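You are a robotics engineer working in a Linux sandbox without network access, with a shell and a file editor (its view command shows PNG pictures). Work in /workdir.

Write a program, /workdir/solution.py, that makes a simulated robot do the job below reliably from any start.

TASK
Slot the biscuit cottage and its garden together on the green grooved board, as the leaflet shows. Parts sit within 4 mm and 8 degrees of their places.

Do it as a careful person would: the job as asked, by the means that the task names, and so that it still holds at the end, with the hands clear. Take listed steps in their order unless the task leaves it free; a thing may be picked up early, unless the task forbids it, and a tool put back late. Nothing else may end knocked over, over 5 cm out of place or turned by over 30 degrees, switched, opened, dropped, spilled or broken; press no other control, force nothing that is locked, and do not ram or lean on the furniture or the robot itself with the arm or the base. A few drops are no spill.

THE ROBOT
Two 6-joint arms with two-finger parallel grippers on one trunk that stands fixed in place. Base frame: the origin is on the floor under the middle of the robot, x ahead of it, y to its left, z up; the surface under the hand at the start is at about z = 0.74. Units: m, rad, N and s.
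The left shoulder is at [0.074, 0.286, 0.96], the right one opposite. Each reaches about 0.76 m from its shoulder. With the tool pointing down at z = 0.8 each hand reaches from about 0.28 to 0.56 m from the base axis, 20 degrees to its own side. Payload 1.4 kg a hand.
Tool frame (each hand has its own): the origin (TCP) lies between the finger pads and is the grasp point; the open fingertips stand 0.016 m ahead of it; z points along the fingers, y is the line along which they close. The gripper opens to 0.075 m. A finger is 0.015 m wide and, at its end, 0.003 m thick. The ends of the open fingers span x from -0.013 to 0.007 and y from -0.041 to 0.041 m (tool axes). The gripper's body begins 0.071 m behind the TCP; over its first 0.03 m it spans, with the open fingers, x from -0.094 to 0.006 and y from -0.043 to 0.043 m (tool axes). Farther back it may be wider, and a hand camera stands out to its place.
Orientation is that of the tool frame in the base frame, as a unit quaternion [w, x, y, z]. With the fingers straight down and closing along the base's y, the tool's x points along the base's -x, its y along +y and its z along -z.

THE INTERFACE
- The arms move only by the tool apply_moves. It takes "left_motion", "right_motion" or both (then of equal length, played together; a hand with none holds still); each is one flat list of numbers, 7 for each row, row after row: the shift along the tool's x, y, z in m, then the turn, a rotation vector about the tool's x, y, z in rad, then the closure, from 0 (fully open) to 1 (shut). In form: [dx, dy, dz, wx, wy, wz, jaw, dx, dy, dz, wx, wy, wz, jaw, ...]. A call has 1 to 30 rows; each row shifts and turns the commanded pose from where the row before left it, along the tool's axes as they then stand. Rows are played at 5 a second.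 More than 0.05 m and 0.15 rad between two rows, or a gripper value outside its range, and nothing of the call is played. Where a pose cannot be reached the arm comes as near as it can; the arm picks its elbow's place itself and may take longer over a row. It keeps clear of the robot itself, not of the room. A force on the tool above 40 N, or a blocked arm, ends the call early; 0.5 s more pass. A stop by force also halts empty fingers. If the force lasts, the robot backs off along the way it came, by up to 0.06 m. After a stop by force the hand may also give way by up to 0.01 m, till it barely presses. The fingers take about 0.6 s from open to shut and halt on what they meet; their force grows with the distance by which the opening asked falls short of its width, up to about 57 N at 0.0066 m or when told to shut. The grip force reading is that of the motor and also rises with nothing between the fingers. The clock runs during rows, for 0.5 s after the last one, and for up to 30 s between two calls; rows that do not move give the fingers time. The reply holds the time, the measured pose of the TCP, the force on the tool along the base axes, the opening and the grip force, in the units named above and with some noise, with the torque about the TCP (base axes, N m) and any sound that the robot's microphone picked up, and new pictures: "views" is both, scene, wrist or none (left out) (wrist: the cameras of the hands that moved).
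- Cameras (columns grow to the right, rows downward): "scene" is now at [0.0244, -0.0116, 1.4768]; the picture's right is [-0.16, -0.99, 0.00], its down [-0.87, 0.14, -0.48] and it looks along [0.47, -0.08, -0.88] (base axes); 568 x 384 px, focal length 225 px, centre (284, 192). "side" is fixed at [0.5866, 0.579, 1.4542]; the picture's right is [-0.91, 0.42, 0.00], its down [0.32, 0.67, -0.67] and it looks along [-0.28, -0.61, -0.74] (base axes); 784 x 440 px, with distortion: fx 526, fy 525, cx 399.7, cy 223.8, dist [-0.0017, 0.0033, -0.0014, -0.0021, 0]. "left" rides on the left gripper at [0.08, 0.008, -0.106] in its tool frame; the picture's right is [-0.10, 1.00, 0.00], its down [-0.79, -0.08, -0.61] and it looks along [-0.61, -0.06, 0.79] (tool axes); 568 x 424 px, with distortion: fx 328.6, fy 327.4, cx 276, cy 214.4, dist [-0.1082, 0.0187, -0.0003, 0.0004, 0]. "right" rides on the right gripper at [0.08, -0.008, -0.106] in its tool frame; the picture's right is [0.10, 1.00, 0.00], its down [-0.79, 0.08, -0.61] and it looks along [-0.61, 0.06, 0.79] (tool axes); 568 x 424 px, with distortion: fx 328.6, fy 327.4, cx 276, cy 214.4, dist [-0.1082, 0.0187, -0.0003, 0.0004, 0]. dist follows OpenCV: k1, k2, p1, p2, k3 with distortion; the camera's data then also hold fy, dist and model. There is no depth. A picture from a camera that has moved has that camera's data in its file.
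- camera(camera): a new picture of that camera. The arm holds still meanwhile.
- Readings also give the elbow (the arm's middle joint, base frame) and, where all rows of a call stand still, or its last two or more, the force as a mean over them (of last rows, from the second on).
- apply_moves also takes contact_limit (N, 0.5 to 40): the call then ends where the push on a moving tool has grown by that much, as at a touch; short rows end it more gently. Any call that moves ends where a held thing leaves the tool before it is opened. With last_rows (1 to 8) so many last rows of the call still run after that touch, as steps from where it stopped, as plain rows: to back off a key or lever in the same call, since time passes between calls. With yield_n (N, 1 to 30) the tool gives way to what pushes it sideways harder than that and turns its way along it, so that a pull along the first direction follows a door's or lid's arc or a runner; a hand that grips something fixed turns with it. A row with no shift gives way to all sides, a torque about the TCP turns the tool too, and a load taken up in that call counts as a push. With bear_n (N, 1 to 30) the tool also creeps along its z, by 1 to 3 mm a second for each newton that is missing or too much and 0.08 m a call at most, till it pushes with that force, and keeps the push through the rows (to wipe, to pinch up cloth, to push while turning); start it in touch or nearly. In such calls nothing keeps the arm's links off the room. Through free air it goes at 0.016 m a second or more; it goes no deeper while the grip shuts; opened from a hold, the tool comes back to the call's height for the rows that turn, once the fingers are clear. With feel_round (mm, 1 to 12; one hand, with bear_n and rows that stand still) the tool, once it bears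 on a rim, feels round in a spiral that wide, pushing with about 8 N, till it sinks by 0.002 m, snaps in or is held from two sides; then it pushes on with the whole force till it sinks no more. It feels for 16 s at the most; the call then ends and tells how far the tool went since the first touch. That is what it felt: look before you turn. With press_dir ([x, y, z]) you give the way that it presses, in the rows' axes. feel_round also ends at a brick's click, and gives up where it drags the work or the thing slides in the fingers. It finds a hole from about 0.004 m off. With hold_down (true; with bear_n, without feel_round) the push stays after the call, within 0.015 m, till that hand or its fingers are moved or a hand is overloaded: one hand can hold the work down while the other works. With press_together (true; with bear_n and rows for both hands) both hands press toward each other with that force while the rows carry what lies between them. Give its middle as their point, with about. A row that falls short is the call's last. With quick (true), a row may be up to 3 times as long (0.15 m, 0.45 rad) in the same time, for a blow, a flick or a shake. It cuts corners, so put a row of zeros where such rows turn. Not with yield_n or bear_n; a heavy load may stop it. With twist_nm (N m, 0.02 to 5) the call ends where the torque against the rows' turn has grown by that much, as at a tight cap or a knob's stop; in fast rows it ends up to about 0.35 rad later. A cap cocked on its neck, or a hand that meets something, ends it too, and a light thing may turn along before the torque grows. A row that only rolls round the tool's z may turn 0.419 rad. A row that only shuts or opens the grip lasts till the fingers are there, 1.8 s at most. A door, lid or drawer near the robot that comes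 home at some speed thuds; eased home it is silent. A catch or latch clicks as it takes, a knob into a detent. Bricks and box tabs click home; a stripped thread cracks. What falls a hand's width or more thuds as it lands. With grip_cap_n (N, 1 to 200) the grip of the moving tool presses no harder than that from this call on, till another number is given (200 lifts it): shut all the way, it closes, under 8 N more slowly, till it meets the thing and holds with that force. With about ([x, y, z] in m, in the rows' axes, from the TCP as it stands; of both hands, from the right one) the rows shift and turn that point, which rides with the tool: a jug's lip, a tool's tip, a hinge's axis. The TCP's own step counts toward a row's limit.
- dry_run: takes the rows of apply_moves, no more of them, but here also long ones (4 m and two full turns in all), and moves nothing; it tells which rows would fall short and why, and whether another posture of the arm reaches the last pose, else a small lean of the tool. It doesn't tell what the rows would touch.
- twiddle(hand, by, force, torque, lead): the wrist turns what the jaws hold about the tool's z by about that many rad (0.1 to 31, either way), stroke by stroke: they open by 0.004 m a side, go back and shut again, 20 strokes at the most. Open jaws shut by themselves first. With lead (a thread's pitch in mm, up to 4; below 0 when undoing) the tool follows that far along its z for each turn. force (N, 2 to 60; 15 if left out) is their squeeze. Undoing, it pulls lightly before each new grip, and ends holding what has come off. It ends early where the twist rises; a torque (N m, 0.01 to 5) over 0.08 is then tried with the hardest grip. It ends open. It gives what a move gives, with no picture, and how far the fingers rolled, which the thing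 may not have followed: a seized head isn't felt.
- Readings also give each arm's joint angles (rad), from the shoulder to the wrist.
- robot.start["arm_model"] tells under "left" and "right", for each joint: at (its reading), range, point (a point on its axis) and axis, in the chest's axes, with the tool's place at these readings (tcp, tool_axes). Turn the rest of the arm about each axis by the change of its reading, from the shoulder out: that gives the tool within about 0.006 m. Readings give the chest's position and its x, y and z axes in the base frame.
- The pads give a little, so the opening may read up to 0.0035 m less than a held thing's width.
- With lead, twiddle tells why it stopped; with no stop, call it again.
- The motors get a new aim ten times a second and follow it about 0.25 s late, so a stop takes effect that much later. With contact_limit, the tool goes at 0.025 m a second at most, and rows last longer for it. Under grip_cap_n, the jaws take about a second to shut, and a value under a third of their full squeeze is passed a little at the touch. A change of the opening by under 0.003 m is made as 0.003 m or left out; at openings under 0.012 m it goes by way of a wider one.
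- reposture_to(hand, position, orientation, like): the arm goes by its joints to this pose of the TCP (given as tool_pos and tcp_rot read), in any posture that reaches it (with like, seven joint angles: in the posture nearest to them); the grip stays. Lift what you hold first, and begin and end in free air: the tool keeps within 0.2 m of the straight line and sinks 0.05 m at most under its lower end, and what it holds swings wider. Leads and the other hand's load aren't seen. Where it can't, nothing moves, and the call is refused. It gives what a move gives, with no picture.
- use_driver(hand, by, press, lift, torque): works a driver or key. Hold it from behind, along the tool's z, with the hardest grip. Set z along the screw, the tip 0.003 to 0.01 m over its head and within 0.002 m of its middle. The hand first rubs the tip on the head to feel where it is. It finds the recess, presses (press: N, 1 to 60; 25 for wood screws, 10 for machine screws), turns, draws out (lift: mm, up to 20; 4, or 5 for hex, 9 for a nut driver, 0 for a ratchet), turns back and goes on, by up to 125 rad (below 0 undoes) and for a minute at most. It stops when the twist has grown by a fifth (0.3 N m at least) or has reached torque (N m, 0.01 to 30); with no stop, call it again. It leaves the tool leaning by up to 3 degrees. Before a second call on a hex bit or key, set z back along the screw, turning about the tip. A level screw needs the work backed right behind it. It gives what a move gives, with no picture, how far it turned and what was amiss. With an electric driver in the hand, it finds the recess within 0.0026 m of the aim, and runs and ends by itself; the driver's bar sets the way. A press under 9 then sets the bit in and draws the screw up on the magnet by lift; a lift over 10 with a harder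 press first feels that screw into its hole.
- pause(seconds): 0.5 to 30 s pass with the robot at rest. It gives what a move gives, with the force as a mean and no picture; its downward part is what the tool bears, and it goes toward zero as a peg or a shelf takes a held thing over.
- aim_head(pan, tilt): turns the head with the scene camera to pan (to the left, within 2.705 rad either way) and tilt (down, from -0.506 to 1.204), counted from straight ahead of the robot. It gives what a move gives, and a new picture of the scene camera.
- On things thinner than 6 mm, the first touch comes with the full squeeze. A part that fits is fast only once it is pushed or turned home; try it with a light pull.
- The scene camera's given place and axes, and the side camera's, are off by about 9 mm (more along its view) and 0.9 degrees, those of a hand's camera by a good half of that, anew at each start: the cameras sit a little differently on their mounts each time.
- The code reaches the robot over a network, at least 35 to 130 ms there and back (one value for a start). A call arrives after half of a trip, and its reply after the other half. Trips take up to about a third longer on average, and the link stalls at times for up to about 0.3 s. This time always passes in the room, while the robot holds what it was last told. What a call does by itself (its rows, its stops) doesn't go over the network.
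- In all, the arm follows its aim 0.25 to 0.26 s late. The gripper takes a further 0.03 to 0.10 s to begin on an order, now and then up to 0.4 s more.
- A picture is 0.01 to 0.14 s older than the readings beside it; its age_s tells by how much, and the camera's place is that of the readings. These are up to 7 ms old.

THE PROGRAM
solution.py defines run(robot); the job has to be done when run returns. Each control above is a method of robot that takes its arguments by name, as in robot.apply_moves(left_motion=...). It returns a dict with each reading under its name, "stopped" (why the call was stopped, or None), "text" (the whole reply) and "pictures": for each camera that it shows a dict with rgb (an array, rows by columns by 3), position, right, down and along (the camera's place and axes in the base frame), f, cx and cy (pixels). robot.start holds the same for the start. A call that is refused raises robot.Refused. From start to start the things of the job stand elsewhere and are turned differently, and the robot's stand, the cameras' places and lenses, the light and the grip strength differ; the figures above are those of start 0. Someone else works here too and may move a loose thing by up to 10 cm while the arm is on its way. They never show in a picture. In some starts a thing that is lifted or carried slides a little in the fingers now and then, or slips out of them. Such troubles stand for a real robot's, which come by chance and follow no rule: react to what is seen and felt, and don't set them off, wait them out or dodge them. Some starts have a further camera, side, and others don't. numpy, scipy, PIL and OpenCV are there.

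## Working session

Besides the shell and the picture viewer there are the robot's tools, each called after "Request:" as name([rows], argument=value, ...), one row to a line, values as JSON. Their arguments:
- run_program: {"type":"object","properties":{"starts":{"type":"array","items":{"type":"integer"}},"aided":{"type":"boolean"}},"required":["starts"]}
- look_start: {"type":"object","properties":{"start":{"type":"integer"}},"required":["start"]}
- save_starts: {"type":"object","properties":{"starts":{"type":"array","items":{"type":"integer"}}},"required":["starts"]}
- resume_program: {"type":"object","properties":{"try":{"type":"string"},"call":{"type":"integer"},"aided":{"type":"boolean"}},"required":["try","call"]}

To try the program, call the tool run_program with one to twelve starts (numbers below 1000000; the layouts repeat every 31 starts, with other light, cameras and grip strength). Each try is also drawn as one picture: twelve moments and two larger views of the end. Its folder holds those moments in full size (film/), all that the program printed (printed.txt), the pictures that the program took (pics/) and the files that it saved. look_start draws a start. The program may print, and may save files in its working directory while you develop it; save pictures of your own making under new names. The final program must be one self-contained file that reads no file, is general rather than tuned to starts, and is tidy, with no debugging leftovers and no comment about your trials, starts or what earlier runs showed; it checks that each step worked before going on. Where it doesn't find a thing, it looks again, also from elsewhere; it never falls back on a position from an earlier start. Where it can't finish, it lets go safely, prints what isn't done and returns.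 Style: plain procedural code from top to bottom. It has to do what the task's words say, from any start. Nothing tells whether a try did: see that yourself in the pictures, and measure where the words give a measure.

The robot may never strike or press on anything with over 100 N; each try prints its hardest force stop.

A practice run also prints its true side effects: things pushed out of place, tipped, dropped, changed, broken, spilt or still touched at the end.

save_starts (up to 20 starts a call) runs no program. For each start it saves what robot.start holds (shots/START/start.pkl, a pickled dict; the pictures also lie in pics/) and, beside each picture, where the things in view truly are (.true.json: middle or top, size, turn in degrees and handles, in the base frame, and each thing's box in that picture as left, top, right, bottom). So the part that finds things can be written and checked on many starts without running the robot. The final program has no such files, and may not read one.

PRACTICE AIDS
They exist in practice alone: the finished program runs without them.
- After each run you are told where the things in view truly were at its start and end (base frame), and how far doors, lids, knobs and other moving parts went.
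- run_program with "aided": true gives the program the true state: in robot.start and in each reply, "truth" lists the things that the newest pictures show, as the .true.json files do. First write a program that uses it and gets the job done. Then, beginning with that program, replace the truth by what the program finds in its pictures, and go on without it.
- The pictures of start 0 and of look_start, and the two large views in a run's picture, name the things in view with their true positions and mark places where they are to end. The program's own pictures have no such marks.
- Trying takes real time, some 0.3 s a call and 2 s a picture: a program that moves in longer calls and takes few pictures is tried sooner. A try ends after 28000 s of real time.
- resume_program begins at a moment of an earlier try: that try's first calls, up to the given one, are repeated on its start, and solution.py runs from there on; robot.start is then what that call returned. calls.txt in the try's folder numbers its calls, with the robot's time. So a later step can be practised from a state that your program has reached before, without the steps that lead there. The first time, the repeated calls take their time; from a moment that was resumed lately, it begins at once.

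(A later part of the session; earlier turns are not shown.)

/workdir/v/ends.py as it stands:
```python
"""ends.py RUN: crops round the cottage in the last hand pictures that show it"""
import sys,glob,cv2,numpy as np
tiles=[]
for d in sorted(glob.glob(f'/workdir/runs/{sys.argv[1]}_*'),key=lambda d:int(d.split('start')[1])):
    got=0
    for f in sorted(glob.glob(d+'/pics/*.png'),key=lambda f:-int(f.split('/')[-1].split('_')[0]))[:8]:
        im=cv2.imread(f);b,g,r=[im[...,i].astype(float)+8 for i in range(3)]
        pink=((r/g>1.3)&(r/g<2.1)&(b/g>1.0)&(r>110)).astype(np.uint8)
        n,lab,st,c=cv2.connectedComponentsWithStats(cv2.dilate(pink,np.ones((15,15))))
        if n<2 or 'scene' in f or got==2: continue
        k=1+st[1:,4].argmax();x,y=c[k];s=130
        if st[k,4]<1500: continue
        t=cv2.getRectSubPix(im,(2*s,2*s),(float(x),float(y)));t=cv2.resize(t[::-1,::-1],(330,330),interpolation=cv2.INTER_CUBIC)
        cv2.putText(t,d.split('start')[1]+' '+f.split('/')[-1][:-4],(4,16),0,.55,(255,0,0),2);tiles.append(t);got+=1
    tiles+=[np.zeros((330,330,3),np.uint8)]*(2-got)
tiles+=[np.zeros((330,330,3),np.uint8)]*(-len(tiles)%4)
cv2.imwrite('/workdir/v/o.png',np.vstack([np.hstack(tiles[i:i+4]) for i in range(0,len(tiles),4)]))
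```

```bash
cd /workdir && grep -n "travel(" src/*.py | cut -c1-170; for s in 128 132; do n=$(grep -n '!! call' runs/058_start$s/dev.txt | head -1 | cut -d: -f1); sed -n "$((n-6)),$((n+6))p" runs/058_start$s/dev.txt | cut -c1-330; echo; done; n=$(grep -n 'set False' runs/058_start129/dev.txt | head -1 | cut -d: -f1); sed -n "$((n-22)),$((n+45))p" runs/058_start129/dev.txt | cut -c1-170
```

```text
src/h_move.py:163:def travel(world, hand, goal, opening=None):
src/h_move.py:193:    return parked(world, hand) or travel(world, hand, PARK[hand])
src/i_look.py:150:    return any(score > 0 and travel(world, hand, joints, FULL_OPENING) for score, joints in choices[:10])
src/i_look.py:212:        if travel(world, hand, joints, FULL_OPENING):
src/i_look.py:325:        if travel(world, hand, joints, FULL_OPENING):
src/j_job.py:71:    if not travel(world, hand, joints_for(shoulder_of(world, hand), away @ planned), opening):
src/j_job.py:198:    if not travel(world, hand, joints_for(shoulder_of(world, hand), hover)):
src/j_job.py:320:        if travel(world, hand, joints_for(shoulder_of(world, hand), planned @ above(tool)), RAKE_OPENING[kind]):
src/k_run.py:58:                travel(world, hand, joints_for(shoulder_of(world, hand), shift(z=2 * MM) @ station["tools"][0]))
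1149    reach True [0.4 0.7 0. ] [-0.3 -0.1 -0.2] call 651
1150    reach True [1.  0.1 0.2] [0.  0.4 0.2] call 652
1152    squeezed 66.6 11.6
1154    reach True [ 1.6 -0.1  1.3] [-0.   0.3 -0. ] call 656
1154  took True 0.0666 12.1 call 656
1160   travel right True [ 0.473 -0.132  0.8  ] lead [ 0.4 -0.7  3.9] [-0.2  0.1  0.1] call 657
1173   !! call 659 apply_moves None ['left hand out of reach, approached as far as the arm can: row 18 (row 18: the arm would meet the other arm; short by 0.024 m and 0.052 rad)']
1173   travel left False [ 0.385 -0.051  0.985] lead [0. 0. 0.] [0. 0. 0.] call 659
1177   travel left True [ 0.381 -0.061  0.857] lead [-2.2 -4.6 -2.5] [ 0.3 -0.   0.4] call 660
1177   watch left True dist 282.0
1177    pic 189 left  board 0.76 rel 0.2 own [-0.2 -0.2 -0. ] [-0.  -0.   0.1] 
1177    pic 189 left  fence 3 0.74 rel 2.0 own [-0.1  1.2  0.1] [ 1.4 -0.1 -0.2] 
1178    pic 190 right board 0.72 rel 1.1 own [ 0.   0.3 -0. ] [-0. -0.  0.] 

 883    pic 128 right board 0.7 rel 1.0 own [-0.  -0.1  0. ] [0. 0. 0.] 
 885    pic 129 right board 0.68 rel 0.2 own [ 0.  -0.1  0. ] [-0. -0. -0.] 
 887    pic 130 right board 0.69 rel 0.3 own [ 0.  -0.1 -0. ] [ 0.  0. -0.] 
 887   line True 22.3/3.4/4 10.8/4.3/-1 12.5/1.2/-1 12.6/0.4/-2
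 891   lower False 12.6/0.4/-2 12.0/2.9/3 8.2/1.5/5 7.9/1.6/10
 895    reach True [-2.3  0.4 -1.1] [-0.3 -0.4  0.1] call 518
 909   !! call 520 apply_moves None ['left hand out of reach, approached as far as the arm can: row 23 (row 23: the arm would meet the other arm; short by 0.008 m and 0.0 rad)']
 909   travel left False [0.303 0.013 1.046] lead [0. 0. 0.] [0. 0. 0.] call 520
 918   travel left True [0.276 0.024 0.911] lead [-1.   0.4  0.1] [ 0.1 -0.   0.3] call 522
 918   watch left True dist 345.0
 920    pic 131 left  board 0.66 rel 1.4 own [ 0.1  0.3 -0. ] [-0.  -0.  -0.1] 
 920    pic 131 left  fence 1 0.48 rel 2.5 own [ 0.   2.6 -0.2] [4.  0.1 0.1] 
 921    pic 132 right board 0.71 rel 0.6 own [ 0.2 -0.1  0. ] [0. 0. 0.] 

1208    pic 135 right board 0.6 rel 0.8 own [ 0.3 -0.2  0. ] [-0.  0. -0.] 
1208    pic 135 right fence 2 0.64 rel 0.6 own [ 0.3  0.  -0.5] [-0.  -0.6 -0.1] 
1212    reach True [0.5 0.4 2.7] [-0.2  0.1 -0. ] call 533
1213    pic 136 right board 0.62 rel 1.1 own [-0.1  0.5  0. ] [-0.  -0.   0.1] 
1213    pic 136 right fence 2 0.72 rel 0.6 own [-0.   0.5  0. ] [ 0.7 -0.1 -0.2] 
1213  set True fence 2 misfit [0.3 0.8] pre 0.9/0.9/0 call 534 t 1049.5
1217 TAKE fence 4 right edge-7 at [-0. -1. 31.] tilt 0 cost 0.7 to board [-132.  -40.] call 534
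1224   travel right True [ 0.391 -0.347  0.825] lead [0.5 1.7 4.9] [-0.3 -0.   0.1] call 536
1225    pic 137 right garden rack 0.71 rel 2.9 own [ 0.3 -0.1 -0. ] [ 0. -0. -0.] 
1225    reach True [ 0.6 -0.1  1.9] [ 0.2 -0.1 -0.3] call 538
1226    reach True [1.5 0.8 0.3] [0.2 0.3 0.1] call 539
1227    reach True [-0.3  0.7  0. ] [-0.5  0.4  0.2] call 540
1229    squeezed 66.7 10.3
1232    reach True [ 0.8  0.8 -0.2] [ 0.1  0.2 -0.1] call 544
1232  took True 0.0667 10.5 call 544
1242   travel right True [0.323 0.119 0.801] lead [ 0.8 -0.8  5.5] [-0.3  0.2 -0.1] call 546
1258   travel left True [0.307 0.308 0.931] lead [-0.2  1.2  3.5] [-0.7 -0.6  0.1] call 547
1258   watch left True dist 368.0
1259    pic 138 left  board 0.71 rel 3.1 own [-0.2  0.  -0. ] [-0.  -0.   0.1] 
1259    pic 138 left  fence 4 0.63 rel 5.1 own [ 0.1  0.3 -4.7] [23.4 -0.7 -0.2] 
1260    pic 139 right board 0.65 rel 0.7 own [-0.1 -0.1  0. ] [-0.  0. -0.] 
1261    pic 139 right fence 4 0.35 rel 0.0 own [0. 0. 0.] [0. 0. 0.] 
1261  set False fence 4 misfit [21.1 23.6] pre  call 549 t 1090.0
1271   travel right True [ 0.36  -0.342  0.805] lead [-1.  -1.4  3.4] [ 0.2  0.2 -0.1] call 550
1283   travel left True [ 0.305 -0.233  0.858] lead [-5.8 -0.3  4.7] [-0.2 -0.8 -0.3] call 552
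1283   watch left True dist 267.0
1284    pic 140 left  garden rack 0.72 rel 4.7 own [-0.6 -0.   0. ] [-0.  -0.   0.2] 
1284    pic 140 left  fence 4 0.51 rel 5.7 own [0.  2.8 2.4] [-14.3  -0.2   2. ] 
1285    pic 141 right garden rack 0.74 rel 2.3 own [-0.  -0.6 -0. ] [-0. -0. -0.] 
1285    pic 141 right fence 4 0.35 rel 0.0 own [0. 0. 0.] [0. 0. 0.] 
1285  set False fence 4 misfit [200.5  84.3] pre  call 554 t 1106.7
1292   travel right True [ 0.481 -0.353  0.802] lead [-1.4  2.1  4.4] [-0.3  0.3 -0. ] call 555
1299   travel left True [ 0.417 -0.251  0.854] lead [-4.7 -3.4  2.4] [ 0.3 -0.6  0. ] call 556
1299   watch left True dist 271.0
1300    pic 142 left  garden rack 0.92 rel 4.9 own [-0.3 -0.2  0. ] [ 0. -0.  0.] 
1301    pic 142 left  fence 4 0.62 rel 3.7 own [ 0.2 -2.   2.9] [-6.6  0.1  0.2] 
1302    pic 143 right garden rack 0.79 rel 2.0 own [-0.1  0.5  0. ] [-0. -0.  0.] 
1302    pic 143 right fence 4 0.4 rel 0.0 own [0. 0. 0.] [0. 0. 0.] 
1305    pic 144 right garden rack 1.0 rel 0.2 own [ 0.  0. -0.] [ 0. -0.  0.] 
1305   line True 25.5/5.7/4 10.7/0.4/-2
1309   lower False 10.7/0.4/-2 10.9/0.6/4 10.7/0.4/9
1312    reach True [-0.8 -0.  -1. ] [ 0. -0.  0.] call 565
1318   travel left True [ 0.318 -0.252  0.903] lead [ -1.5 -12.   -2.7] [ 1.4 -0.8 -0.4] call 566
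1318   watch left True dist 361.0
1319    pic 145 left  garden rack 0.62 rel 5.0 own [-0.2 -0.1  0. ] [ 0.  -0.  -0.1] 
1319    pic 145 left  fence 4 0.66 rel 0.8 own [-0.2  0.  -0.3] [-0.3  0.3 -0. ] 
1320    pic 146 right garden rack 0.92 rel 0.4 own [ 0.1 -0.  -0. ] [ 0. -0.  0.] 
1320    pic 146 right fence 4 0.39 rel 0.0 own [0. 0. 0.] [0. 0. 0.] 
1322    pic 147 right garden rack None rel 0.0 own [0. 0. 0.] [0. 0. 0.] 
1324    pic 148 right garden rack 0.94 rel 0.6 own [ 0.1 -0.1 -0. ] [ 0. -0. -0.] 
1325    pic 149 right garden rack 0.93 rel 0.1 own [ 0.  0. -0.] [-0. -0. -0.] 
1325   line True 11.1/2.8/0 22.0/1.6/-4 21.6/1.5/2 17.9/0.5/4 15.4/0.6/3
1328   lower False 15.4/0.6/3 10.2/1.9/4 10.0/1.0/9
1331    reach True [-0.9  1.3 -1.7] [-0.  -0.2 -0.1] call 579
1337   travel left True [ 0.411 -0.244  0.867] lead [-4.3 -3.   2.6] [ 0.1 -0.2  0.1] call 580
1337   watch left True dist 277.0
1337    pic 150 left  garden rack 0.81 rel 5.5 own [-0.6  0.3  0. ] [ 0. -0.  0.] 
1338    pic 150 left  fence 4 0.64 rel 0.7 own [ 0.1  0.3 -0.3] [-0.7  0.1 -0.2] 
1339    pic 151 right garden rack 0.96 rel 0.2 own [ 0.   0.1 -0. ] [ 0. -0.  0.] 
1339    pic 151 right fence 4 0.59 rel 2.7 own [-0.1  0.4 -2.6] [ 0.4  0.1 -0.8] 
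1341    pic 152 right garden rack 0.86 rel 0.3 own [ 0.1  0.  -0. ] [0. 0. 0.] 
1343    pic 153 right garden rack 0.82 rel 0.4 own [ 0.1  0.  -0. ] [ 0. -0.  0.] 
1345    pic 154 right garden rack 0.84 rel 0.1 own [-0. -0. -0.] [ 0. -0.  0.] 
1345   line True 10.4/1.1/0 21.6/1.8/-3 17.5/0.6/-2 17.0/0.9/-1 16.5/0.2/0
1351   lower True 16.5/0.2/0 14.0/2.4/3 7.2/0.4/3 2.8/0.6/4 -0.5/0.6/6
1353    pic 155 left  garden rack 0.82 rel 0.9 own [-0.1 -0.1 -0. ] [ 0. -0. -0.] 
1353    pic 155 left  fence 4 0.47 rel 1.2 own [ 0.  -0.7  0.3] [-1.3 -0.   0.1] 
1355    reach True [ 2.  -0.   4.2] [0.1 0.6 0.2] call 596
```

```bash
cd /workdir && python3 v/ends.py 058; sed -n '140,360p' src/i_look.py
```

```text
            sight = unit(middle - camera[:3, 3])
            score = edges["weight"].sum() / np.sqrt(np.linalg.norm(middle - camera[:3, 3])) if edges else 0
            if world["things"][names[0]]["kind"] in (*HALF_OUTLINES, "roof"):
                score *= 0.3 + abs(sight @ (movers[0]["pose"] @ movers[0]["solids"][0]["frame"])[:3, 2])
            if unlike is not None:
                score *= 0.2 + np.linalg.norm(np.cross(sight, unit(middle - unlike)))
            choices.append((score, joints))
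        if len(choices) == 20:
            break
    choices.sort(key=lambda choice: -choice[0])
    return any(score > 0 and travel(world, hand, joints, FULL_OPENING) for score, joints in choices[:10])


def fits(share):
    return share is not None and share >= GOOD_SHARE


def missing(world, name):
    return pose_of(world, name)[2, 3] < TABLE_Z / 2


def nearest_first(point):
    return HANDS if point[1] > -0.02 else HANDS[::-1]


def confirm(world, view, name):
    """Tracks what a thing stands on and then the thing itself; the share of its edges that match."""
    parent = world["things"][name]["parent"]
    if parent:
        track(world, view, parent, NUDGED)
    return track(world, view, name, UNSETTLED if parent else NUDGED)


def inspect(world, name, looks=1):
    """Takes close looks at a thing from different sides, if need be with each hand; True if so many of them find it."""
    unlike = None
    for hand in nearest_first(pose_of(world, name)[:3, 3]) * looks:
        if looks and watch(world, hand, showing(world, name), (0.2, 0.28), (35, 80), unlike):
            looks -= fits(confirm(world, look(world, hand), name))
            unlike = pose_of(world, hand + " camera")[:3, 3]
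    return looks == 0


def lay_down(world, name, pose):
    """Notes a thing as lying free on the table at about this pose."""
    world["things"][name].update(parent=None, local=pose)
    reset_unknowns(world, name, own_axes(world, name, on_table(5, 4)))


def lies_clear(world, name):
    """Whether a thing, laid flat on the table, would have nothing else under it or against it."""
    others = cKDTree(skin_of(bodies_of(world, all_but(world, [name]))))
    return others.query(skin_of(bodies_of(world, [name])))[0].min() > 8 * MM


def table_sightings(world, view, name, middles, half):
    """The two likeliest poses of a thing in these squares; the leaflet and the other things on the table are no parts."""
    rest = resting_pose(world["things"][name]["kind"])
    found = [sighting for middle in middles for sighting in sightings(world, view, name, rest, middle, half)]
    return distinct([(score, pose) for score, pose in found if name in PLATES or is_free(world, pose[:3, 3])], 2)


def overlook(world, point, eyes=()):
    """A view of this point from a hand high above it, or far from these earlier viewpoints; None if no hand gets there."""
    choices = []
    for hand in HANDS:
        around = surroundings(world, [], arm_now(world, other(hand)))
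        clear = ((joints, camera[:3, 3]) for joints, camera in viewpoints(world, hand, point, (0.3, 0.36), (50, 90))
                 if not children(world, hand) and arm_gap(world, around, hand, joints, FULL_OPENING) == FAR)
        choices += [(min((np.linalg.norm(eye - earlier) for earlier in eyes), default=eye[2]), hand, joints)
                    for joints, eye in islice(clear, 12)]
    for _, hand, joints in sorted(choices, key=lambda choice: -choice[0])[:4]:
        if travel(world, hand, joints, FULL_OPENING):
            return look(world, hand)
    return None


def clue_from(world, view, name, middle):
    """What a view tells of a lost part, ray by ray through a grid on the table.

    Each ray votes for it (1), against it (-1) or not at all, down to the height where it meets something else."""
    grid, eye = level_grid(middle, 0.24, TABLE_Z), view["pose"][:3, 3]
    rays, solid = unit(grid.reshape(-1, 3) - eye), SHAPES[world["things"][name]["kind"]][0]
    far, paint, *_ = cast(occluders(world, view["camera"], [name]), eye, rays)
    seen, paints = unexplained(world, view, [name], grid), [solid["face"], solid.get("side", solid["face"])]
    telling = in_picture(view, project(view, grid.reshape(-1, 3)), 1).reshape(grid.shape[:2])
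    telling &= ~widened(np.isin(paint, paints).reshape(telling.shape))
    votes = np.where(np.any([resembles(seen, each, 0.7) for each in paints], axis=0), 1.0, -1.0 * telling)
    votes = np.pad(cv2.GaussianBlur(votes, (0, 0), 0.8)[1:-1, 1:-1], 1)
    heights = (eye[2] + far * rays[:, 2]).reshape(votes.shape)
    return {"eye": eye, "corner": grid[0, 0], "map": np.dstack([votes, heights]).astype(np.float32)}


def agreement(clues, points, normals):
    """How well the clues bear out each of many poses of a flat part, given by points on it and its face's normal."""
    total = np.zeros(len(points))
    for clue in clues:
        sight = points - clue["eye"]
        cells = (clue["eye"] + sight * (TABLE_Z - clue["eye"][2]) / sight[..., 2:] - clue["corner"]) / CELL
        votes, heights = sample(clue["map"], cells[..., 1::-1]).transpose(2, 0, 1)
        facing = 0.15 + np.abs((normals * unit(sight.mean(1))).sum(1))
        total += facing * (votes * (points[..., 2] > heights - 3 * MM)).mean(1)
    return total


def likely_poses(world, kind, clues, near):
    """The two poses near this point that agree best with the clues, climbed to from many random ones."""
    random, middle, tumbles = world["random"], SKINS[kind].mean(0), kind != "gumdrop"
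    skin = random.choice(SKINS[kind], 150) - middle
    turns = Rotation.from_rotvec(Rotation.random(8000, random).as_rotvec() * tumbles).as_matrix()
    places = np.r_[near[:2], TABLE_Z] + random.uniform((-0.12, -0.12, 0), (0.12, 0.12, 0.1), (len(turns), 3))
    scores = np.full(len(turns), -np.inf)
    for stride in np.geomspace(1, 0.04, 240):
        steps = random.normal(size=(2, len(turns), 3)) * stride
        new_turns = Rotation.from_rotvec(0.4 * steps[0] * tumbles).as_matrix() @ turns
        points, new_places = skin @ new_turns.transpose(0, 2, 1), places + 0.012 * steps[1]
        new_places[:, 2] = np.maximum(new_places[:, 2], TABLE_Z - points[..., 2].min(1))
        new_scores = agreement(clues, points + new_places[:, None], new_turns @ SHAPES[kind][0]["frame"][:3, 2])
        better = new_scores > scores
        turns[better], places[better], scores[better] = new_turns[better], new_places[better], new_scores[better]
        best = np.argsort(-scores)[:max(int(0.9 * len(scores)), 200)]
        turns, places, scores = turns[best], places[best], scores[best]
    poses = [shift(*place) @ turn(*rotation) @ shift(*-middle) for place, rotation in zip(places, Rotation.from_matrix(turns).as_rotvec())]
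    return distinct([(score, pose) for score, pose in zip(scores, poses) if score > max(0.3, 0.8 * scores[0])], 2)


def find_tumbled(world, name, near):
    """Finds a part near this point however it lies, by its colours in three views; True once close looks confirm it."""
    kind, clues = world["things"][name]["kind"], []
    lay_down(world, name, NOWHERE)
    for _ in range(3):
        view = overlook(world, np.r_[near[:2], TABLE_Z + 0.02], [clue["eye"] for clue in clues])
        if view:
            for plate in PLATES:
                track(world, view, plate, NUDGED)
            view["pose"] = pose_of(world, view["camera"])
            clues.append(clue_from(world, view, name, near))
    for _, pose in likely_poses(world, kind, clues, near):
        if kind == "roof" and pose[2, 2] < 0:
            pose = pose @ shift(z=8 * MM) @ turn(x=np.pi)
        put(world, name, kind, None, pose, PROPPED)
        if inspect(world, name, 2):
            if in_place(world, name):
                put(world, name, kind, "board", inv(pose_of(world, "board")) @ pose_of(world, name), SETTLED)
            return True
    return False


def find_lying(world, view, name, middles, half):
    """Follows up the sightings of a thing in these squares of a view; True once a close look confirms one."""
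    lay_down(world, name, NOWHERE)
    for _, pose in table_sightings(world, view, name, middles, half):
        lay_down(world, name, pose)
        if inspect(world, name) if name in PLATES or lies_clear(world, name) else find_tumbled(world, name, pose[:3, 3]):
            return True
    return False


def seek(world, name):
    """Searches for a thing that is not where it was: from the head, close by with the hands, then all over the table."""
    near = pose_of(world, name)[:3, 3]
    lay_down(world, name, NOWHERE)
    park_both(world)
    found = (find_lying(world, look(world, "scene"), name, *HEAD_SQUARES)
             or name not in PLATES and find_tumbled(world, name, near))
    spots = [np.array((x, y, TABLE_Z)) for x in (0.3, 0.5, 0.7) for y in (-0.42, -0.2, 0.02, 0.24)]
    for point in sorted([np.r_[near[:2], TABLE_Z], *spots], key=lambda point: np.linalg.norm(point - near)):
        if not found and is_free(world, point):
            view = overlook(world, point)
            found = bool(view) and find_lying(world, view, name, [point], 0.14)
    if not found:
        lay_down(world, name, NOWHERE)
    mark_room(world)
    return found


def calibrate(world, hand):
    """Learns the arm's errors from views of the board in widely differing postures; True if enough of them fit."""
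    around = surroundings(world, [], arm_now(world, other(hand)))
    choices = [joints for joints, _ in viewpoints(world, hand, pose_of(world, "board")[:3, 3], (0.22, 0.3), (45, 90))
               if arm_gap(world, around, hand, joints, FULL_OPENING) > 0.035]
    postures, learned = [], 0
    while choices and len(postures) < 5:
        postures.append(max(choices, key=lambda joints: min(np.linalg.norm(joints - p) for p in postures or [PARK[hand]])))
    for joints in sorted(postures, key=lambda joints: joints[5]):
        if travel(world, hand, joints, FULL_OPENING):
            if not (fits(track(world, look(world, hand), "board")) or seek(world, "board")):
                return False
            learned += 1
    return learned >= 3


def survey(world):
    """Finds the kit from the head, and with the board learns how the arms and their cameras truly stand."""
    put(world, "board", "board", None, NOWHERE, on_table(5, 4))
    for rack in RACK_GROOVES:
        put_rack(world, rack, NOWHERE, on_table(5, 4))
    for kind in ("roof", "gumdrop"):
        for number in (1, 2):
            put(world, f"{kind} {number}", kind, None, NOWHERE, on_table(5, 4))
    mark_room(world)
    park_both(world)
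    world["robot"].aim_head(pan=0.0, tilt=1.05)
    view = look(world, "scene")
    for name in children(world, None):
        for _, pose in table_sightings(world, view, name, *HEAD_SQUARES)[:1]:
            lay_down(world, name, pose)
            track(world, view, name)
        if name == PLATES[-1]:
            measure_room(world, view)
    if missing(world, "board") and not seek(world, "board"):
        return False
    if not all(calibrate(world, hand) and park(world, hand) for hand in HANDS):
        return False
    measure_room(world, view)
    found = all(inspect(world, name) or seek(world, name) for name in children(world, None)[1:])
    mark_room(world)
    world["front"] = skin_of(bodies_of(world, children(world, None)))[:, 0].min()
    return found
```

View /workdir/v/o.png

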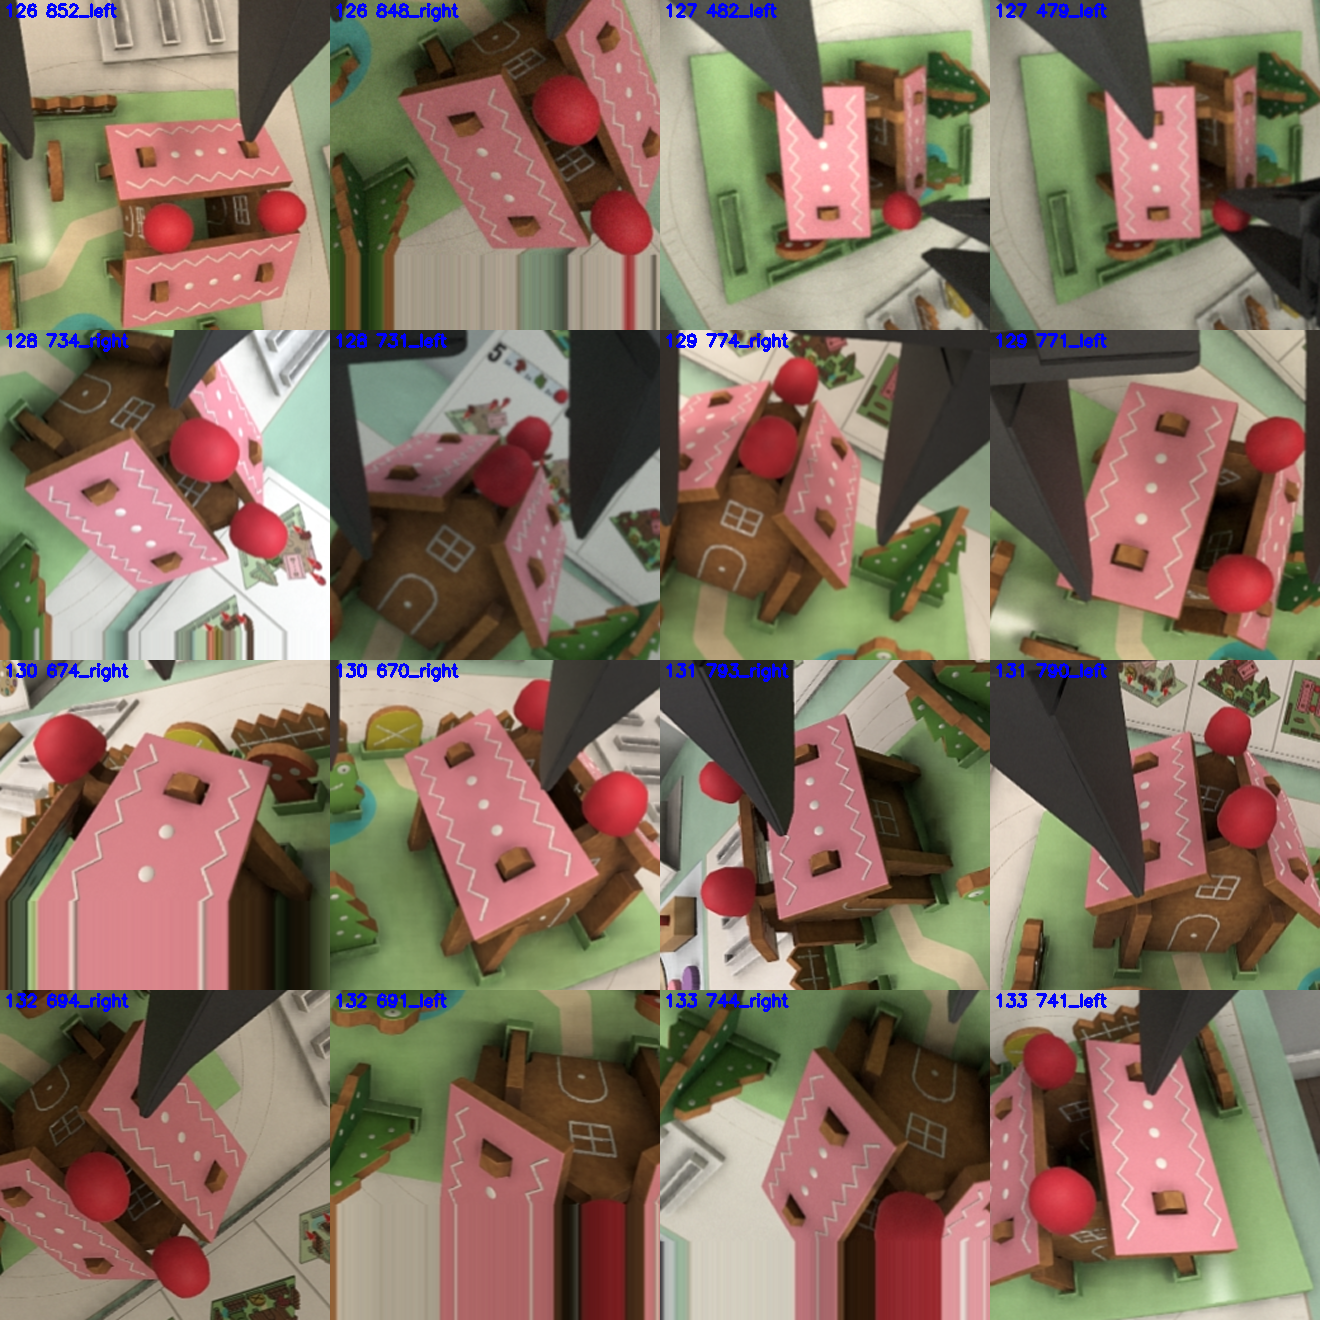

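```bash
cd /workdir && n=$(grep -n 'set False' runs/058_start129/dev.txt | head -1 | cut -d: -f1); grep -E "^(54[2-9]|55[0-4]) " runs/058_start129/plays.txt | cut -c1-230; echo; n=$(grep -n '!! call' runs/058_start131/dev.txt | head -1 | cut -d: -f1); sed -n "$((n-14)),$((n+14))p" runs/058_start131/dev.txt | cut -c1-200; n=$(grep -n 'took False' runs/058_start131/dev.txt | head -1 | cut -d: -f1); sed -n "$((n-6)),$((n+14))p" runs/058_start131/dev.txt | cut -c1-170;  n=$(grep -n 'took False' runs/058_start131/dev.txt | tail -1 | cut -d: -f1); sed -n "$((n-6)),$((n+5))p" runs/058_start131/dev.txt | cut -c1-170; n=$(grep -n 'set False' runs/058_start133/dev.txt | head -1 | cut -d: -f1); sed -n "$((n-16)),$((n+12))p" runs/058_start133/dev.txt | cut -c1-170
```

```text
542 r t 1068.0 pos [ 391.9 -339.   778.1] lead [ 0.7  0.5 -2.5] [ 0.1 -0.  -0.1] dq [ 1.  8. -1. -7.  2.  2.] q [-0.13  0.59  1.91  0.58  0.01  0.02] F [-0.5, 0.5, -0.9] 66.7 10.3
543 r t 1069.6 pos [ 390.9 -339.2  794.2] lead [1.6 0.7 3.4] [ 0.2 -0.5 -0.1] dq [  0. -10.  -2.   3.   4.   2.] q [-0.13  0.55  1.89  0.64  0.01  0.02] F [-0.4, -0.8, -0.3] 66.7 9.7
544 r t 1070.8 pos [ 391.1 -338.2  800.3] lead [ 2.3 -0.1  3.3] [ 0.3 -0.7 -0.2] dq [ -3. -10.  -1.  -1.   6.   1.] q [-0.12  0.54  1.88  0.66  0.01  0.02] F [-0.2, -0.7, -1.2] 66.7 10.5
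546 r t 1079.8 pos [324.5 108.4 802.5] lead [ 0.7 -0.4 -5.6] [-0.2  0.2  0.1] dq [-2. 14. -5. -3.  2. -4.] q [ 1.02  1.15  0.75  1.19  0.07 -0.55] F [-1.1, -0.7, 1.3] 66.7 10.3
547 l t 1090.0 pos [312.4 304.6 935.5] lead [ 1.2 -2.5 -2.5] [-0.4 -0.6  0.5] dq [ -3.  -6.  19. -27. -14. -11.] q [ 0.34  0.13  1.96  1.37 -0.73  1.87] F [0.5, -1.4, 0.8] 74.9 0.1
550 r t 1098.6 pos [ 362.3 -336.9  810.2] lead [-0.4 -1.5 -3.5] [-0.1  0.2  0.1] dq [-2. 10.  0. -6. -4. -3.] q [-0.12  0.78  1.55  1.15 -0.01  0.02] F [0.2, 0.1, 0.4] 66.7 9.7
552 l t 1106.7 pos [ 309.9 -222.8  849.9] lead [ 4.8 -5.7 -0.3] [-0.4 -0.4  0.7] dq [ -0.  21. -32.  -0.  10.  -9.] q [-1.01  0.83  1.36  0.19 -0.3  -0.49] F [0.1, 1.3, 1.8] 74.9 0.1

 400   lower True 65.8/0.9/-4 62.3/0.4/-1 56.9/1.1/-1 46.3/2.9/-7 43.5/0.9/-4 39.9/1.8/-2 32.9/1.6/-3 28.7/0.9/-2 21.7/1.7/-3 18.2/1.1/-1 13.0/0.8/-1 8.0/1.0/-1 1.6/1.2/-2 0.8/2.2/1
 401    pic 55 right board 0.78 rel 0.3 own [ 0.1 -0.2  0. ] [-0.  -0.  -0.1] 
 401    pic 55 right gable 3 0.51 rel 0.7 own [-0.   0.3 -0. ] [ 0.3  0.  -0.2] 
 405    reach True [ 0.5 -0.4  0.8] [-0.1  0.   0.2] call 213
 406    pic 56 right board 0.76 rel 0.2 own [0.1 0.1 0. ] [-0. -0. -0.] 
 406    pic 56 right gable 3 0.71 rel 0.2 own [0.1 0.2 0. ] [-0.1  0.   0.3] 
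 406  set True gable 3 misfit [0.3 0.3] pre 0.4/2.6/0 call 214 t 399.1
 406 TAKE gable 4 left edge-56 at [ 24.  -5. 103.] tilt 0 cost 0.8 to board [-45.   1.] call 214
 408   travel left True [0.606 0.205 0.879] lead [ 1.8 -1.2  0.9] [0.3 0.2 0.2] call 215
 409    pic 57 left  house rack 0.69 rel 1.9 own [ 0.2 -0.4 -0. ] [-0.   0.   0.1] 
 410    reach True [ 0.6  0.9 -0.5] [-0.2  0.2 -0. ] call 217
 411    reach True [ 1.3 -2.2  0.7] [ 0.1 -0.2  0.1] call 219
 413    reach True [-1.1 -0.1  0.8] [ 0.1 -0.   0.1] call 221
 415    squeezed 59.8 9.6
 418   !! call 224 apply_moves stopped in row 5 (left hand): the held thing left the tool; the commanded pose is now the measured one []
 418    reach False [ 5.1 -4.9  1.3] [0.5 0.5 0.5] call 224
 418  took True 0.0347 0.1 call 224
 421    reach True [ 0.3 -2.8  2. ] [0.2 0.1 0.2] call 226
 422    pic 58 right house rack 0.62 rel 4.9 own [-1.  -1.6 -0. ] [ 0.   0.  -0.6] 
 422    pic 58 right gable 4 0.65 rel 0.2 own [-0.1 -0.1 -0. ] [ 0.  -0.1 -0.3] 
 422 TAKE gable 4 left edge-56 at [ 24.  -5. 103.] tilt 0 cost 1.8 to board [-45.   1.] call 227
 424   travel left True [0.603 0.204 0.88 ] lead [ 2.4 -0.9  1.5] [0.1 0.2 0.3] call 228
 425    pic 59 left  house rack 0.67 rel 2.2 own [ 0.3 -0.3 -0. ] [0.  0.  0.1] 
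 426    reach True [ 0.9 -0.4  0.4] [0.1 0.  0.2] call 231
 428    reach True [-1.3  0.4  0.3] [-0.2  0.1 -0.1] call 233
 429    reach True [ 0.1  0.3 -0.6] [-0.  -0.2  0. ] call 234
 431    squeezed 59.8 9.2
 434    reach True [ 0.9 -0.8 -0.4] [0.3 0.2 0.2] call 238
 434  took True 0.0598 9.4 call 238
 959   travel right True [ 0.369 -0.266  0.8  ] lead [-1.3  1.5  0.9] [-0.1  0.2 -0.1] call 532
 960    pic 137 right gumdrop 1 0.41 rel 0.0 own [0. 0. 0.] [0. 0. 0.] 
 968   travel right True [ 0.325 -0.313  1.153] lead [ 2.1  1.3 -2.1] [-0.   0.2  0.7] call 534
 972   travel left True [ 0.286 -0.138  0.863] lead [ 1.8 -1.   1.2] [ 0.1 -0.   0.6] call 535
 972   watch left True dist 313.0
 973    pic 138 left  gumdrop 1 1.0 rel 6.5 own [ 1.  -0.1  0. ] [-0.   0.   8.7] 
 973  took False 0.036 0.1 call 536
 973 TAKE gumdrop 1 right edge-28 at [-5.  0. 18.] tilt 0 cost 0.2 to board [-45.   1.] call 536
 977   travel left True [0.322 0.328 1.154] lead [-1.2  0.6  0. ] [ 0.3  0.1 -0.2] call 537
 979   travel right True [ 0.365 -0.271  0.8  ] lead [2.1 2.5 0.9] [-0.1  0.1  0.2] call 538
 980    pic 139 right gumdrop 1 0.83 rel 0.5 own [-0.4  0.1  0. ] [0.  0.  8.1] 
 980  took False 0.036 0.0 call 539
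 981 TAKE gumdrop 1 left edge-49 at [-8.  0. 17.] tilt 0 cost 0.6 to board [-45.   1.] call 539
 983   travel right True [ 0.323 -0.312  1.151] lead [ 0.   0.1 -1.9] [0.3 0.1 0.9] call 540
 987   travel left True [ 0.364 -0.264  0.803] lead [6.8 2.  2.1] [-0.1  0.3  0.2] call 541
 988    pic 140 left  gumdrop 1 0.78 rel 6.0 own [ 1.  -0.1  0. ] [-0.  0.  2.] 
 990    reach True [2.4 0.3 0.2] [0.  0.4 0.1] call 545
 992    reach True [-1.8 -0.1  0.2] [-0.1 -0.3 -0. ] call 547
 994    reach True [-3.2 -0.4 -0.8] [ 0.1 -0.3  0. ] call 550
 997    squeezed 24.8 4.8
1000    reach True [ 2.5  0.  -0.7] [ 0.   0.6 -0. ] call 554
1271    pic 179 left  board 0.7 rel 0.1 own [ 0. -0. -0.] [ 0. -0.  0.] 
1272    pic 179 left  fence 3 0.61 rel 0.1 own [ 0.  -0.1 -0. ] [0.2 0.1 0.1] 
1272  set True fence 3 misfit [0.2 0.3] pre -0.6/1.1/0 call 686 t 1115.3
1273 TAKE fence 2 right edge+7 at [ 0.  1. 31.] tilt 0 cost 1.4 to board [132. -40.] call 686
1278   travel left True [0.323 0.327 1.148] lead [-4.7 -1.  -2.1] [-0.   0.1  0.5] call 687
1279   travel right False [ 0.381 -0.115  0.815] lead [ 0.2  2.4 -7. ] [-0.2 -0.6  0.7] call 687
1279  took False 0.075 0.0 call 687
1280 TAKE fence 2 right face-42 at [ 0.  0. 30.] tilt 0 cost 1.6 to board [132. -40.] call 687
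1285   travel right True [ 0.461 -0.374  0.829] lead [ 1.  -3.8  0.3] [0.5 0.1 0.4] call 688
1286    pic 180 right garden rack 0.76 rel 1.7 own [-0.5 -0.2 -0. ] [ 0. -0. -0.] 
1287    reach True [0.3 1.  1.5] [-0.1  0.1  0.3] call 690
1288    reach True [-2.1 -1.1  0.1] [ 0.3 -0.3  0.1] call 691
1301   travel left True [0.339 0.32  1.148] lead [ 0.1  2.5 -1.2] [-0.6  0.   0.2] call 628
1305   travel right True [ 0.452 -0.372  0.821] lead [ 3.2 -1.8  2. ] [-0.3  0.4 -0. ] call 629
1306    pic 176 right garden rack 0.66 rel 0.8 own [ 0.1 -0.4  0. ] [-0.  -0.   0.1] 
1306    reach True [-0.6  0.4 -0.6] [0.2 0.1 0.2] call 631
1307    reach True [ 1.1 -0.4 -0.6] [ 0.2  0.3 -0.1] call 632
1308    reach True [ 0.9 -0.6 -0.5] [-0.2  0.  -0. ] call 633
1311    squeezed 66.5 10.6
1313    reach True [-0.6 -0.2 -1.1] [ 0.  -0.2 -0.1] call 637
1313  took True 0.0665 10.2 call 637
1323   travel right True [ 0.52  -0.07   0.797] lead [-0.5 -0.7  2.1] [0.3 0.3 0. ] call 639
1334   travel left True [0.497 0.107 0.88 ] lead [ 0.5 -2.4  1.5] [ 0.1 -0.1 -0. ] call 641
1334   watch left True dist 349.0
1336    pic 177 left  board 0.64 rel 1.6 own [ 0.7 -0.5 -0. ] [-0.  -0.  -0.2] 
1336    pic 177 left  fence 2 0.92 rel 1.0 own [0.1 0.2 0.3] [-12.2  -0.1  -0.2] 
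1338    pic 178 right board 0.74 rel 0.3 own [-0.1  0.1  0. ] [-0.  0. -0.] 
1338    pic 178 right fence 2 0.45 rel 0.0 own [0. 0. 0.] [0. 0. 0.] 
1338  set False fence 2 misfit [22.8 11.8] pre  call 643 t 1179.0
1348   travel right True [ 0.522 -0.08   0.796] lead [0.8 1.6 1.7] [-0.5 -0.3  0.1] call 645
1354   travel left True [0.509 0.089 0.877] lead [ 1.1 -2.2  2.5] [ 0.1  0.3 -0.3] call 646
1354   watch left True dist 331.0
1355    pic 179 left  board 0.58 rel 0.9 own [ 0.4 -0.3  0. ] [-0.   0.  -0.1] 
1355    pic 179 left  fence 2 0.93 rel 5.2 own [-0.1 -4.  -0.2] [14.7 -0.  -0.2] 
1357    pic 180 right board 0.6 rel 1.1 own [ 0.  -0.1 -0. ] [-0. -0.  0.] 
1358    pic 180 right fence 2 0.49 rel 3.1 own [0.1 3.1 0. ] [-0.8 -0.1  0. ] 
1358  set False fence 2 misfit [23.7 13.3] pre  call 648 t 1194.6
1364   travel left True [0.341 0.321 1.149] lead [ 1.1  1.2 -2.7] [-0.7 -0.3 -0.4] call 649
1375   travel right True [ 0.52  -0.07   0.796] lead [-1.9 -1.2  1.8] [0.1 0.1 0.3] call 651
1383   travel left True [0.504 0.121 0.898] lead [-1.4  0.2  1.8] [ 0.  -0.2  0.4] call 652
1383   watch left True dist 366.0
```

```bash
cd /workdir && cat src/f_world.py; cat ed.py
```

```text
# ---------------------------------------------------------------- what is where (a Kalman filter)
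# Each thing (shoulders and cameras too) has a pose in its parent's frame and six unknowns: the error
# of that pose. Each arm has twelve more: the lasting errors of its joint readings, and their play.

def spread(x, y, z, roll, pitch, yaw):
    """A covariance from uncertainties in mm and degrees."""
    return np.diag(np.square([x * MM, y * MM, z * MM, roll * DEG, pitch * DEG, yaw * DEG]))


def on_table(shift_mm, turn_deg):
    return spread(shift_mm, shift_mm, 0.01, 0.01, 0.01, turn_deg)


JOINT_ERROR, JOINT_PLAY, TOOL_ERROR = 0.045, 0.0025, 4 * MM
SHOULDER_ERROR = spread(15, 15, 15, 1e-4, 1e-4, 1e-4)
MOUNT_ERROR = spread(3, 4, 6, 0.35, 0.35, 0.35)
HEAD_ERROR = spread(8, 8, 10, 0.7, 0.7, 0.7)
FIT_ERROR = spread(0.15, 0.15, 0.15, 0.07, 0.07, 0.07)
EDGE_ON_ERROR = spread(3, 0, 3, 0, 3, 0)
SIZE_ERROR = 0.003
GROOVE_PLAY = spread(0.8, 0.4, 0.15, 0.5, 0.15, 0.4)
GOOD_SHARE, CLEARLY_BETTER = 0.45, 1.28
ENOUGH = (0.7, 0.5, 0.0)


def reset_unknowns(world, name, cov):
    if name not in world["slots"]:
        world["slots"][name] = slice(len(world["cov"]), len(world["cov"]) + 6)
        world["cov"] = np.pad(world["cov"], (0, 6))
    slot = world["slots"][name]
    world["cov"][slot, :] = world["cov"][:, slot] = 0
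    world["cov"][slot, slot] = cov


def put(world, name, kind, parent, local, cov):
    world["things"][name] = {"kind": kind, "parent": parent, "local": local}
    reset_unknowns(world, name, cov)


def loosen(world, name, cov):
    slot = world["slots"][name]
    world["cov"][slot, slot] += cov


def read_pose(reading, hand):
    w, x, y, z = reading[hand + "_tcp_rot"]
    pose = shift(*reading[hand + "_tool_pos"])
    pose[:3, :3] = Rotation.from_quat([x, y, z, w]).as_matrix()
    return pose


def joint_bias(world, hand):
    return world["bias"][hand + " error"] + world["bias"][hand + " play"]


def shoulder_of(world, hand):
    return world["things"][hand + " shoulder"]["local"]


def true_joints(world, hand):
    return world["joints"][hand] + joint_bias(world, hand)


def take_reading(world, reading):
    """Notes where the arms are; a joint that has moved has taken up its play anew."""
    world["reading"] = reading
    for hand in HANDS:
        joints = joints_for(SHOULDER[hand], read_pose(reading, hand))
        kept = np.exp(-np.abs(joints - world["joints"].get(hand, joints)) / 0.02)
        world["joints"][hand] = joints
        slot = world["slots"][hand + " play"]
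        world["bias"][hand + " play"] *= kept
        world["cov"][slot, :] *= kept[:, None]
        world["cov"][:, slot] *= kept
        world["cov"][slot, slot] += np.diag((1 - kept ** 2) * JOINT_PLAY ** 2)


def new_world(robot):
    """The arms as they read at the start: their joints may be well off, but the tools lie near where they read."""
    world = {"robot": robot, "things": {}, "slots": {}, "cov": np.zeros((0, 0)), "bias": {}, "joints": {},
             "aim": {}, "jaw": {}, "lens": {}, "random": np.random.default_rng(0), "failed": [], "drawn": np.zeros(3),
             "corners": np.array([(0.45, -0.33, TABLE_Z), (0.45, 0.2, TABLE_Z)]), "wall": -1.0, "leaflet": -1.0}
    for hand in HANDS:
        for name, sigma in ((hand + " error", JOINT_ERROR), (hand + " play", JOINT_PLAY)):
            world["bias"][name] = np.zeros(6)
            reset_unknowns(world, name, np.eye(6) * sigma ** 2)
        put(world, hand + " shoulder", None, None, SHOULDER[hand], SHOULDER_ERROR)
        world["aim"][hand], world["jaw"][hand] = read_pose(robot.start, hand), 0.0
        picture = robot.start["pictures"].get(hand) or robot.camera(camera=hand)["pictures"][hand]
        world["lens"][hand] = make_view(picture)
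        put(world, hand + " camera", None, hand, inv(world["aim"][hand]) @ camera_pose(picture), MOUNT_ERROR)
    take_reading(world, robot.start)
    for hand in HANDS:
        rates = rates_of(world, hand, pose_of(world, hand))[:3]
        both = world["cov"] @ rates.T
        world["cov"] -= both @ np.linalg.solve(rates @ both + np.eye(3) * TOOL_ERROR ** 2, both.T)
    return world


def pose_of(world, name):
    if name is None:
        return np.eye(4)
    if name in HANDS:
        return links_at(shoulder_of(world, name), true_joints(world, name))[-1]
    thing = world["things"][name]
    return pose_of(world, thing["parent"]) @ thing["local"]


def rates_of(world, name, frame):
    """How a thing moves, in this frame, with each of the filter's unknowns."""
    rates = np.zeros((6, len(world["cov"])))
    while name in world["things"]:
        rates[:, world["slots"][name]] = adjoint(inv(frame) @ pose_of(world, name))
        name = world["things"][name]["parent"]
    if name in HANDS:
        links = links_at(shoulder_of(world, name), true_joints(world, name))
        rates[:, world["slots"][name + " shoulder"]] = adjoint(inv(frame) @ shoulder_of(world, name))
        screws = np.transpose([adjoint(inv(frame) @ link)[:, 3 + axis] for link, axis in zip(links, JOINT_AXES)])
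        rates[:, world["slots"][name + " error"]] = rates[:, world["slots"][name + " play"]] = screws
    return rates


def children(world, parent):
    return [name for name, thing in world["things"].items() if thing["parent"] == parent and thing["kind"]]


def bodies_of(world, names):
    return [{"pose": pose_of(world, name), "solids": SHAPES[world["things"][name]["kind"]]} for name in names]


def all_but(world, names):
    return [name for name, thing in world["things"].items() if thing["kind"] and name not in names]


def arm_now(world, hand):
    return arm_bodies(shoulder_of(world, hand), true_joints(world, hand), world["reading"][hand + "_grip_width"] + MM)


def occluders(world, camera, names):
    """Everything but these things that may stand in the camera's way."""
    bodies = bodies_of(world, all_but(world, names))
    for hand in HANDS:
        bodies += arm_now(world, hand)[:3 if camera == hand + " camera" else None]
    return bodies


def own_axes(world, name, cov):
    """A covariance in a thing's own axes, from one given at the tool that holds it, or else in the room's axes."""
    parent, pose = world["things"][name]["parent"], pose_of(world, name)
    turned = adjoint(inv(pose) @ (pose_of(world, parent) if parent in HANDS else shift(*pose[:3, 3])))
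    return turned @ cov @ turned.T


def showing(world, name):
    """What a thing is known by: itself and what stands on it, but a white rack on the white mat by its parts alone."""
    return [name] * (name not in RACK_GROOVES) + children(world, name) or [name]


def track(world, view, name, slacks=()):
    """Matches a thing to the picture and, if it fits, learns from that.

    Each slack is a way in which the thing may have been displaced; one is taken only if it fits far
    better, and none for a biscuit seen edge on. Returns the share of edges that match, or None where
    the thing is out of sight."""
    view["pose"], frame, group = pose_of(world, view["camera"]), pose_of(world, name), showing(world, name)
    movers, others = bodies_of(world, group), occluders(world, view["camera"], group)
    rates = rates_of(world, name, frame) - rates_of(world, view["camera"], frame)
    sight = carry(inv(frame), view["pose"][:3, 3])
    known = rates @ world["cov"] @ rates.T + FIT_ERROR
    known[:3, :3] += np.outer(sight, sight) * SIZE_ERROR ** 2
    if world["things"][name]["kind"] in HALF_OUTLINES and abs(unit(sight)[1]) < 0.3:
        known, slacks = known + EDGE_ON_ERROR, ()
    best = None
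    for slack, enough in zip([np.zeros((6, 6))] + [own_axes(world, name, slack) for slack in slacks], ENOUGH):
        result = fit(view, movers, others, frame, known + slack)
        if result and (best is None or result["share"] > CLEARLY_BETTER * best["share"]):
            best = dict(result, slack=slack)
        if best and best["share"] > enough:
            break
    if best is None or best["count"] < 12:
        return None
    if best["share"] >= GOOD_SHARE:
        loosen(world, name, best["slack"])
        prior = known + best["slack"]
        gain = world["cov"] @ rates.T @ np.linalg.inv(prior)
        world["cov"] -= gain @ (prior - best["cov"]) @ gain.T
        change = gain @ best["six"]
        for key, slot in world["slots"].items():
            if key in world["bias"]:
                world["bias"][key] += change[slot]
            elif key in world["things"]:
                world["things"][key]["local"] = world["things"][key]["local"] @ from_six(change[slot])
    return best["share"]


def put_rack(world, rack, pose, cov):
    put(world, rack, rack, None, pose, cov)
    for number, (kind, x, y, heading) in enumerate(RACK_GROOVES[rack]):
        put(world, f"{kind} {number + 1}", kind, rack, spot(x, y, RACK_TOP, heading), GROOVE_PLAY)


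def sub(f,*pairs):
    s=open('/workdir/src/'+f.removesuffix('.py')+'.py').read()
    for a,b in pairs:
        assert s.count(a)==1,(f,s.count(a),a)
        s=s.replace(a,b)
    open('/workdir/src/'+f.removesuffix('.py')+'.py','w').write(s)
def redo(f,start,end,new):
    s=open('/workdir/src/'+f.removesuffix('.py')+'.py').read();a=s.index(start);b=s.index(end,a+1) if end else len(s)
    open('/workdir/src/'+f.removesuffix('.py')+'.py','w').write(s[:a]+new+s[b:])
```

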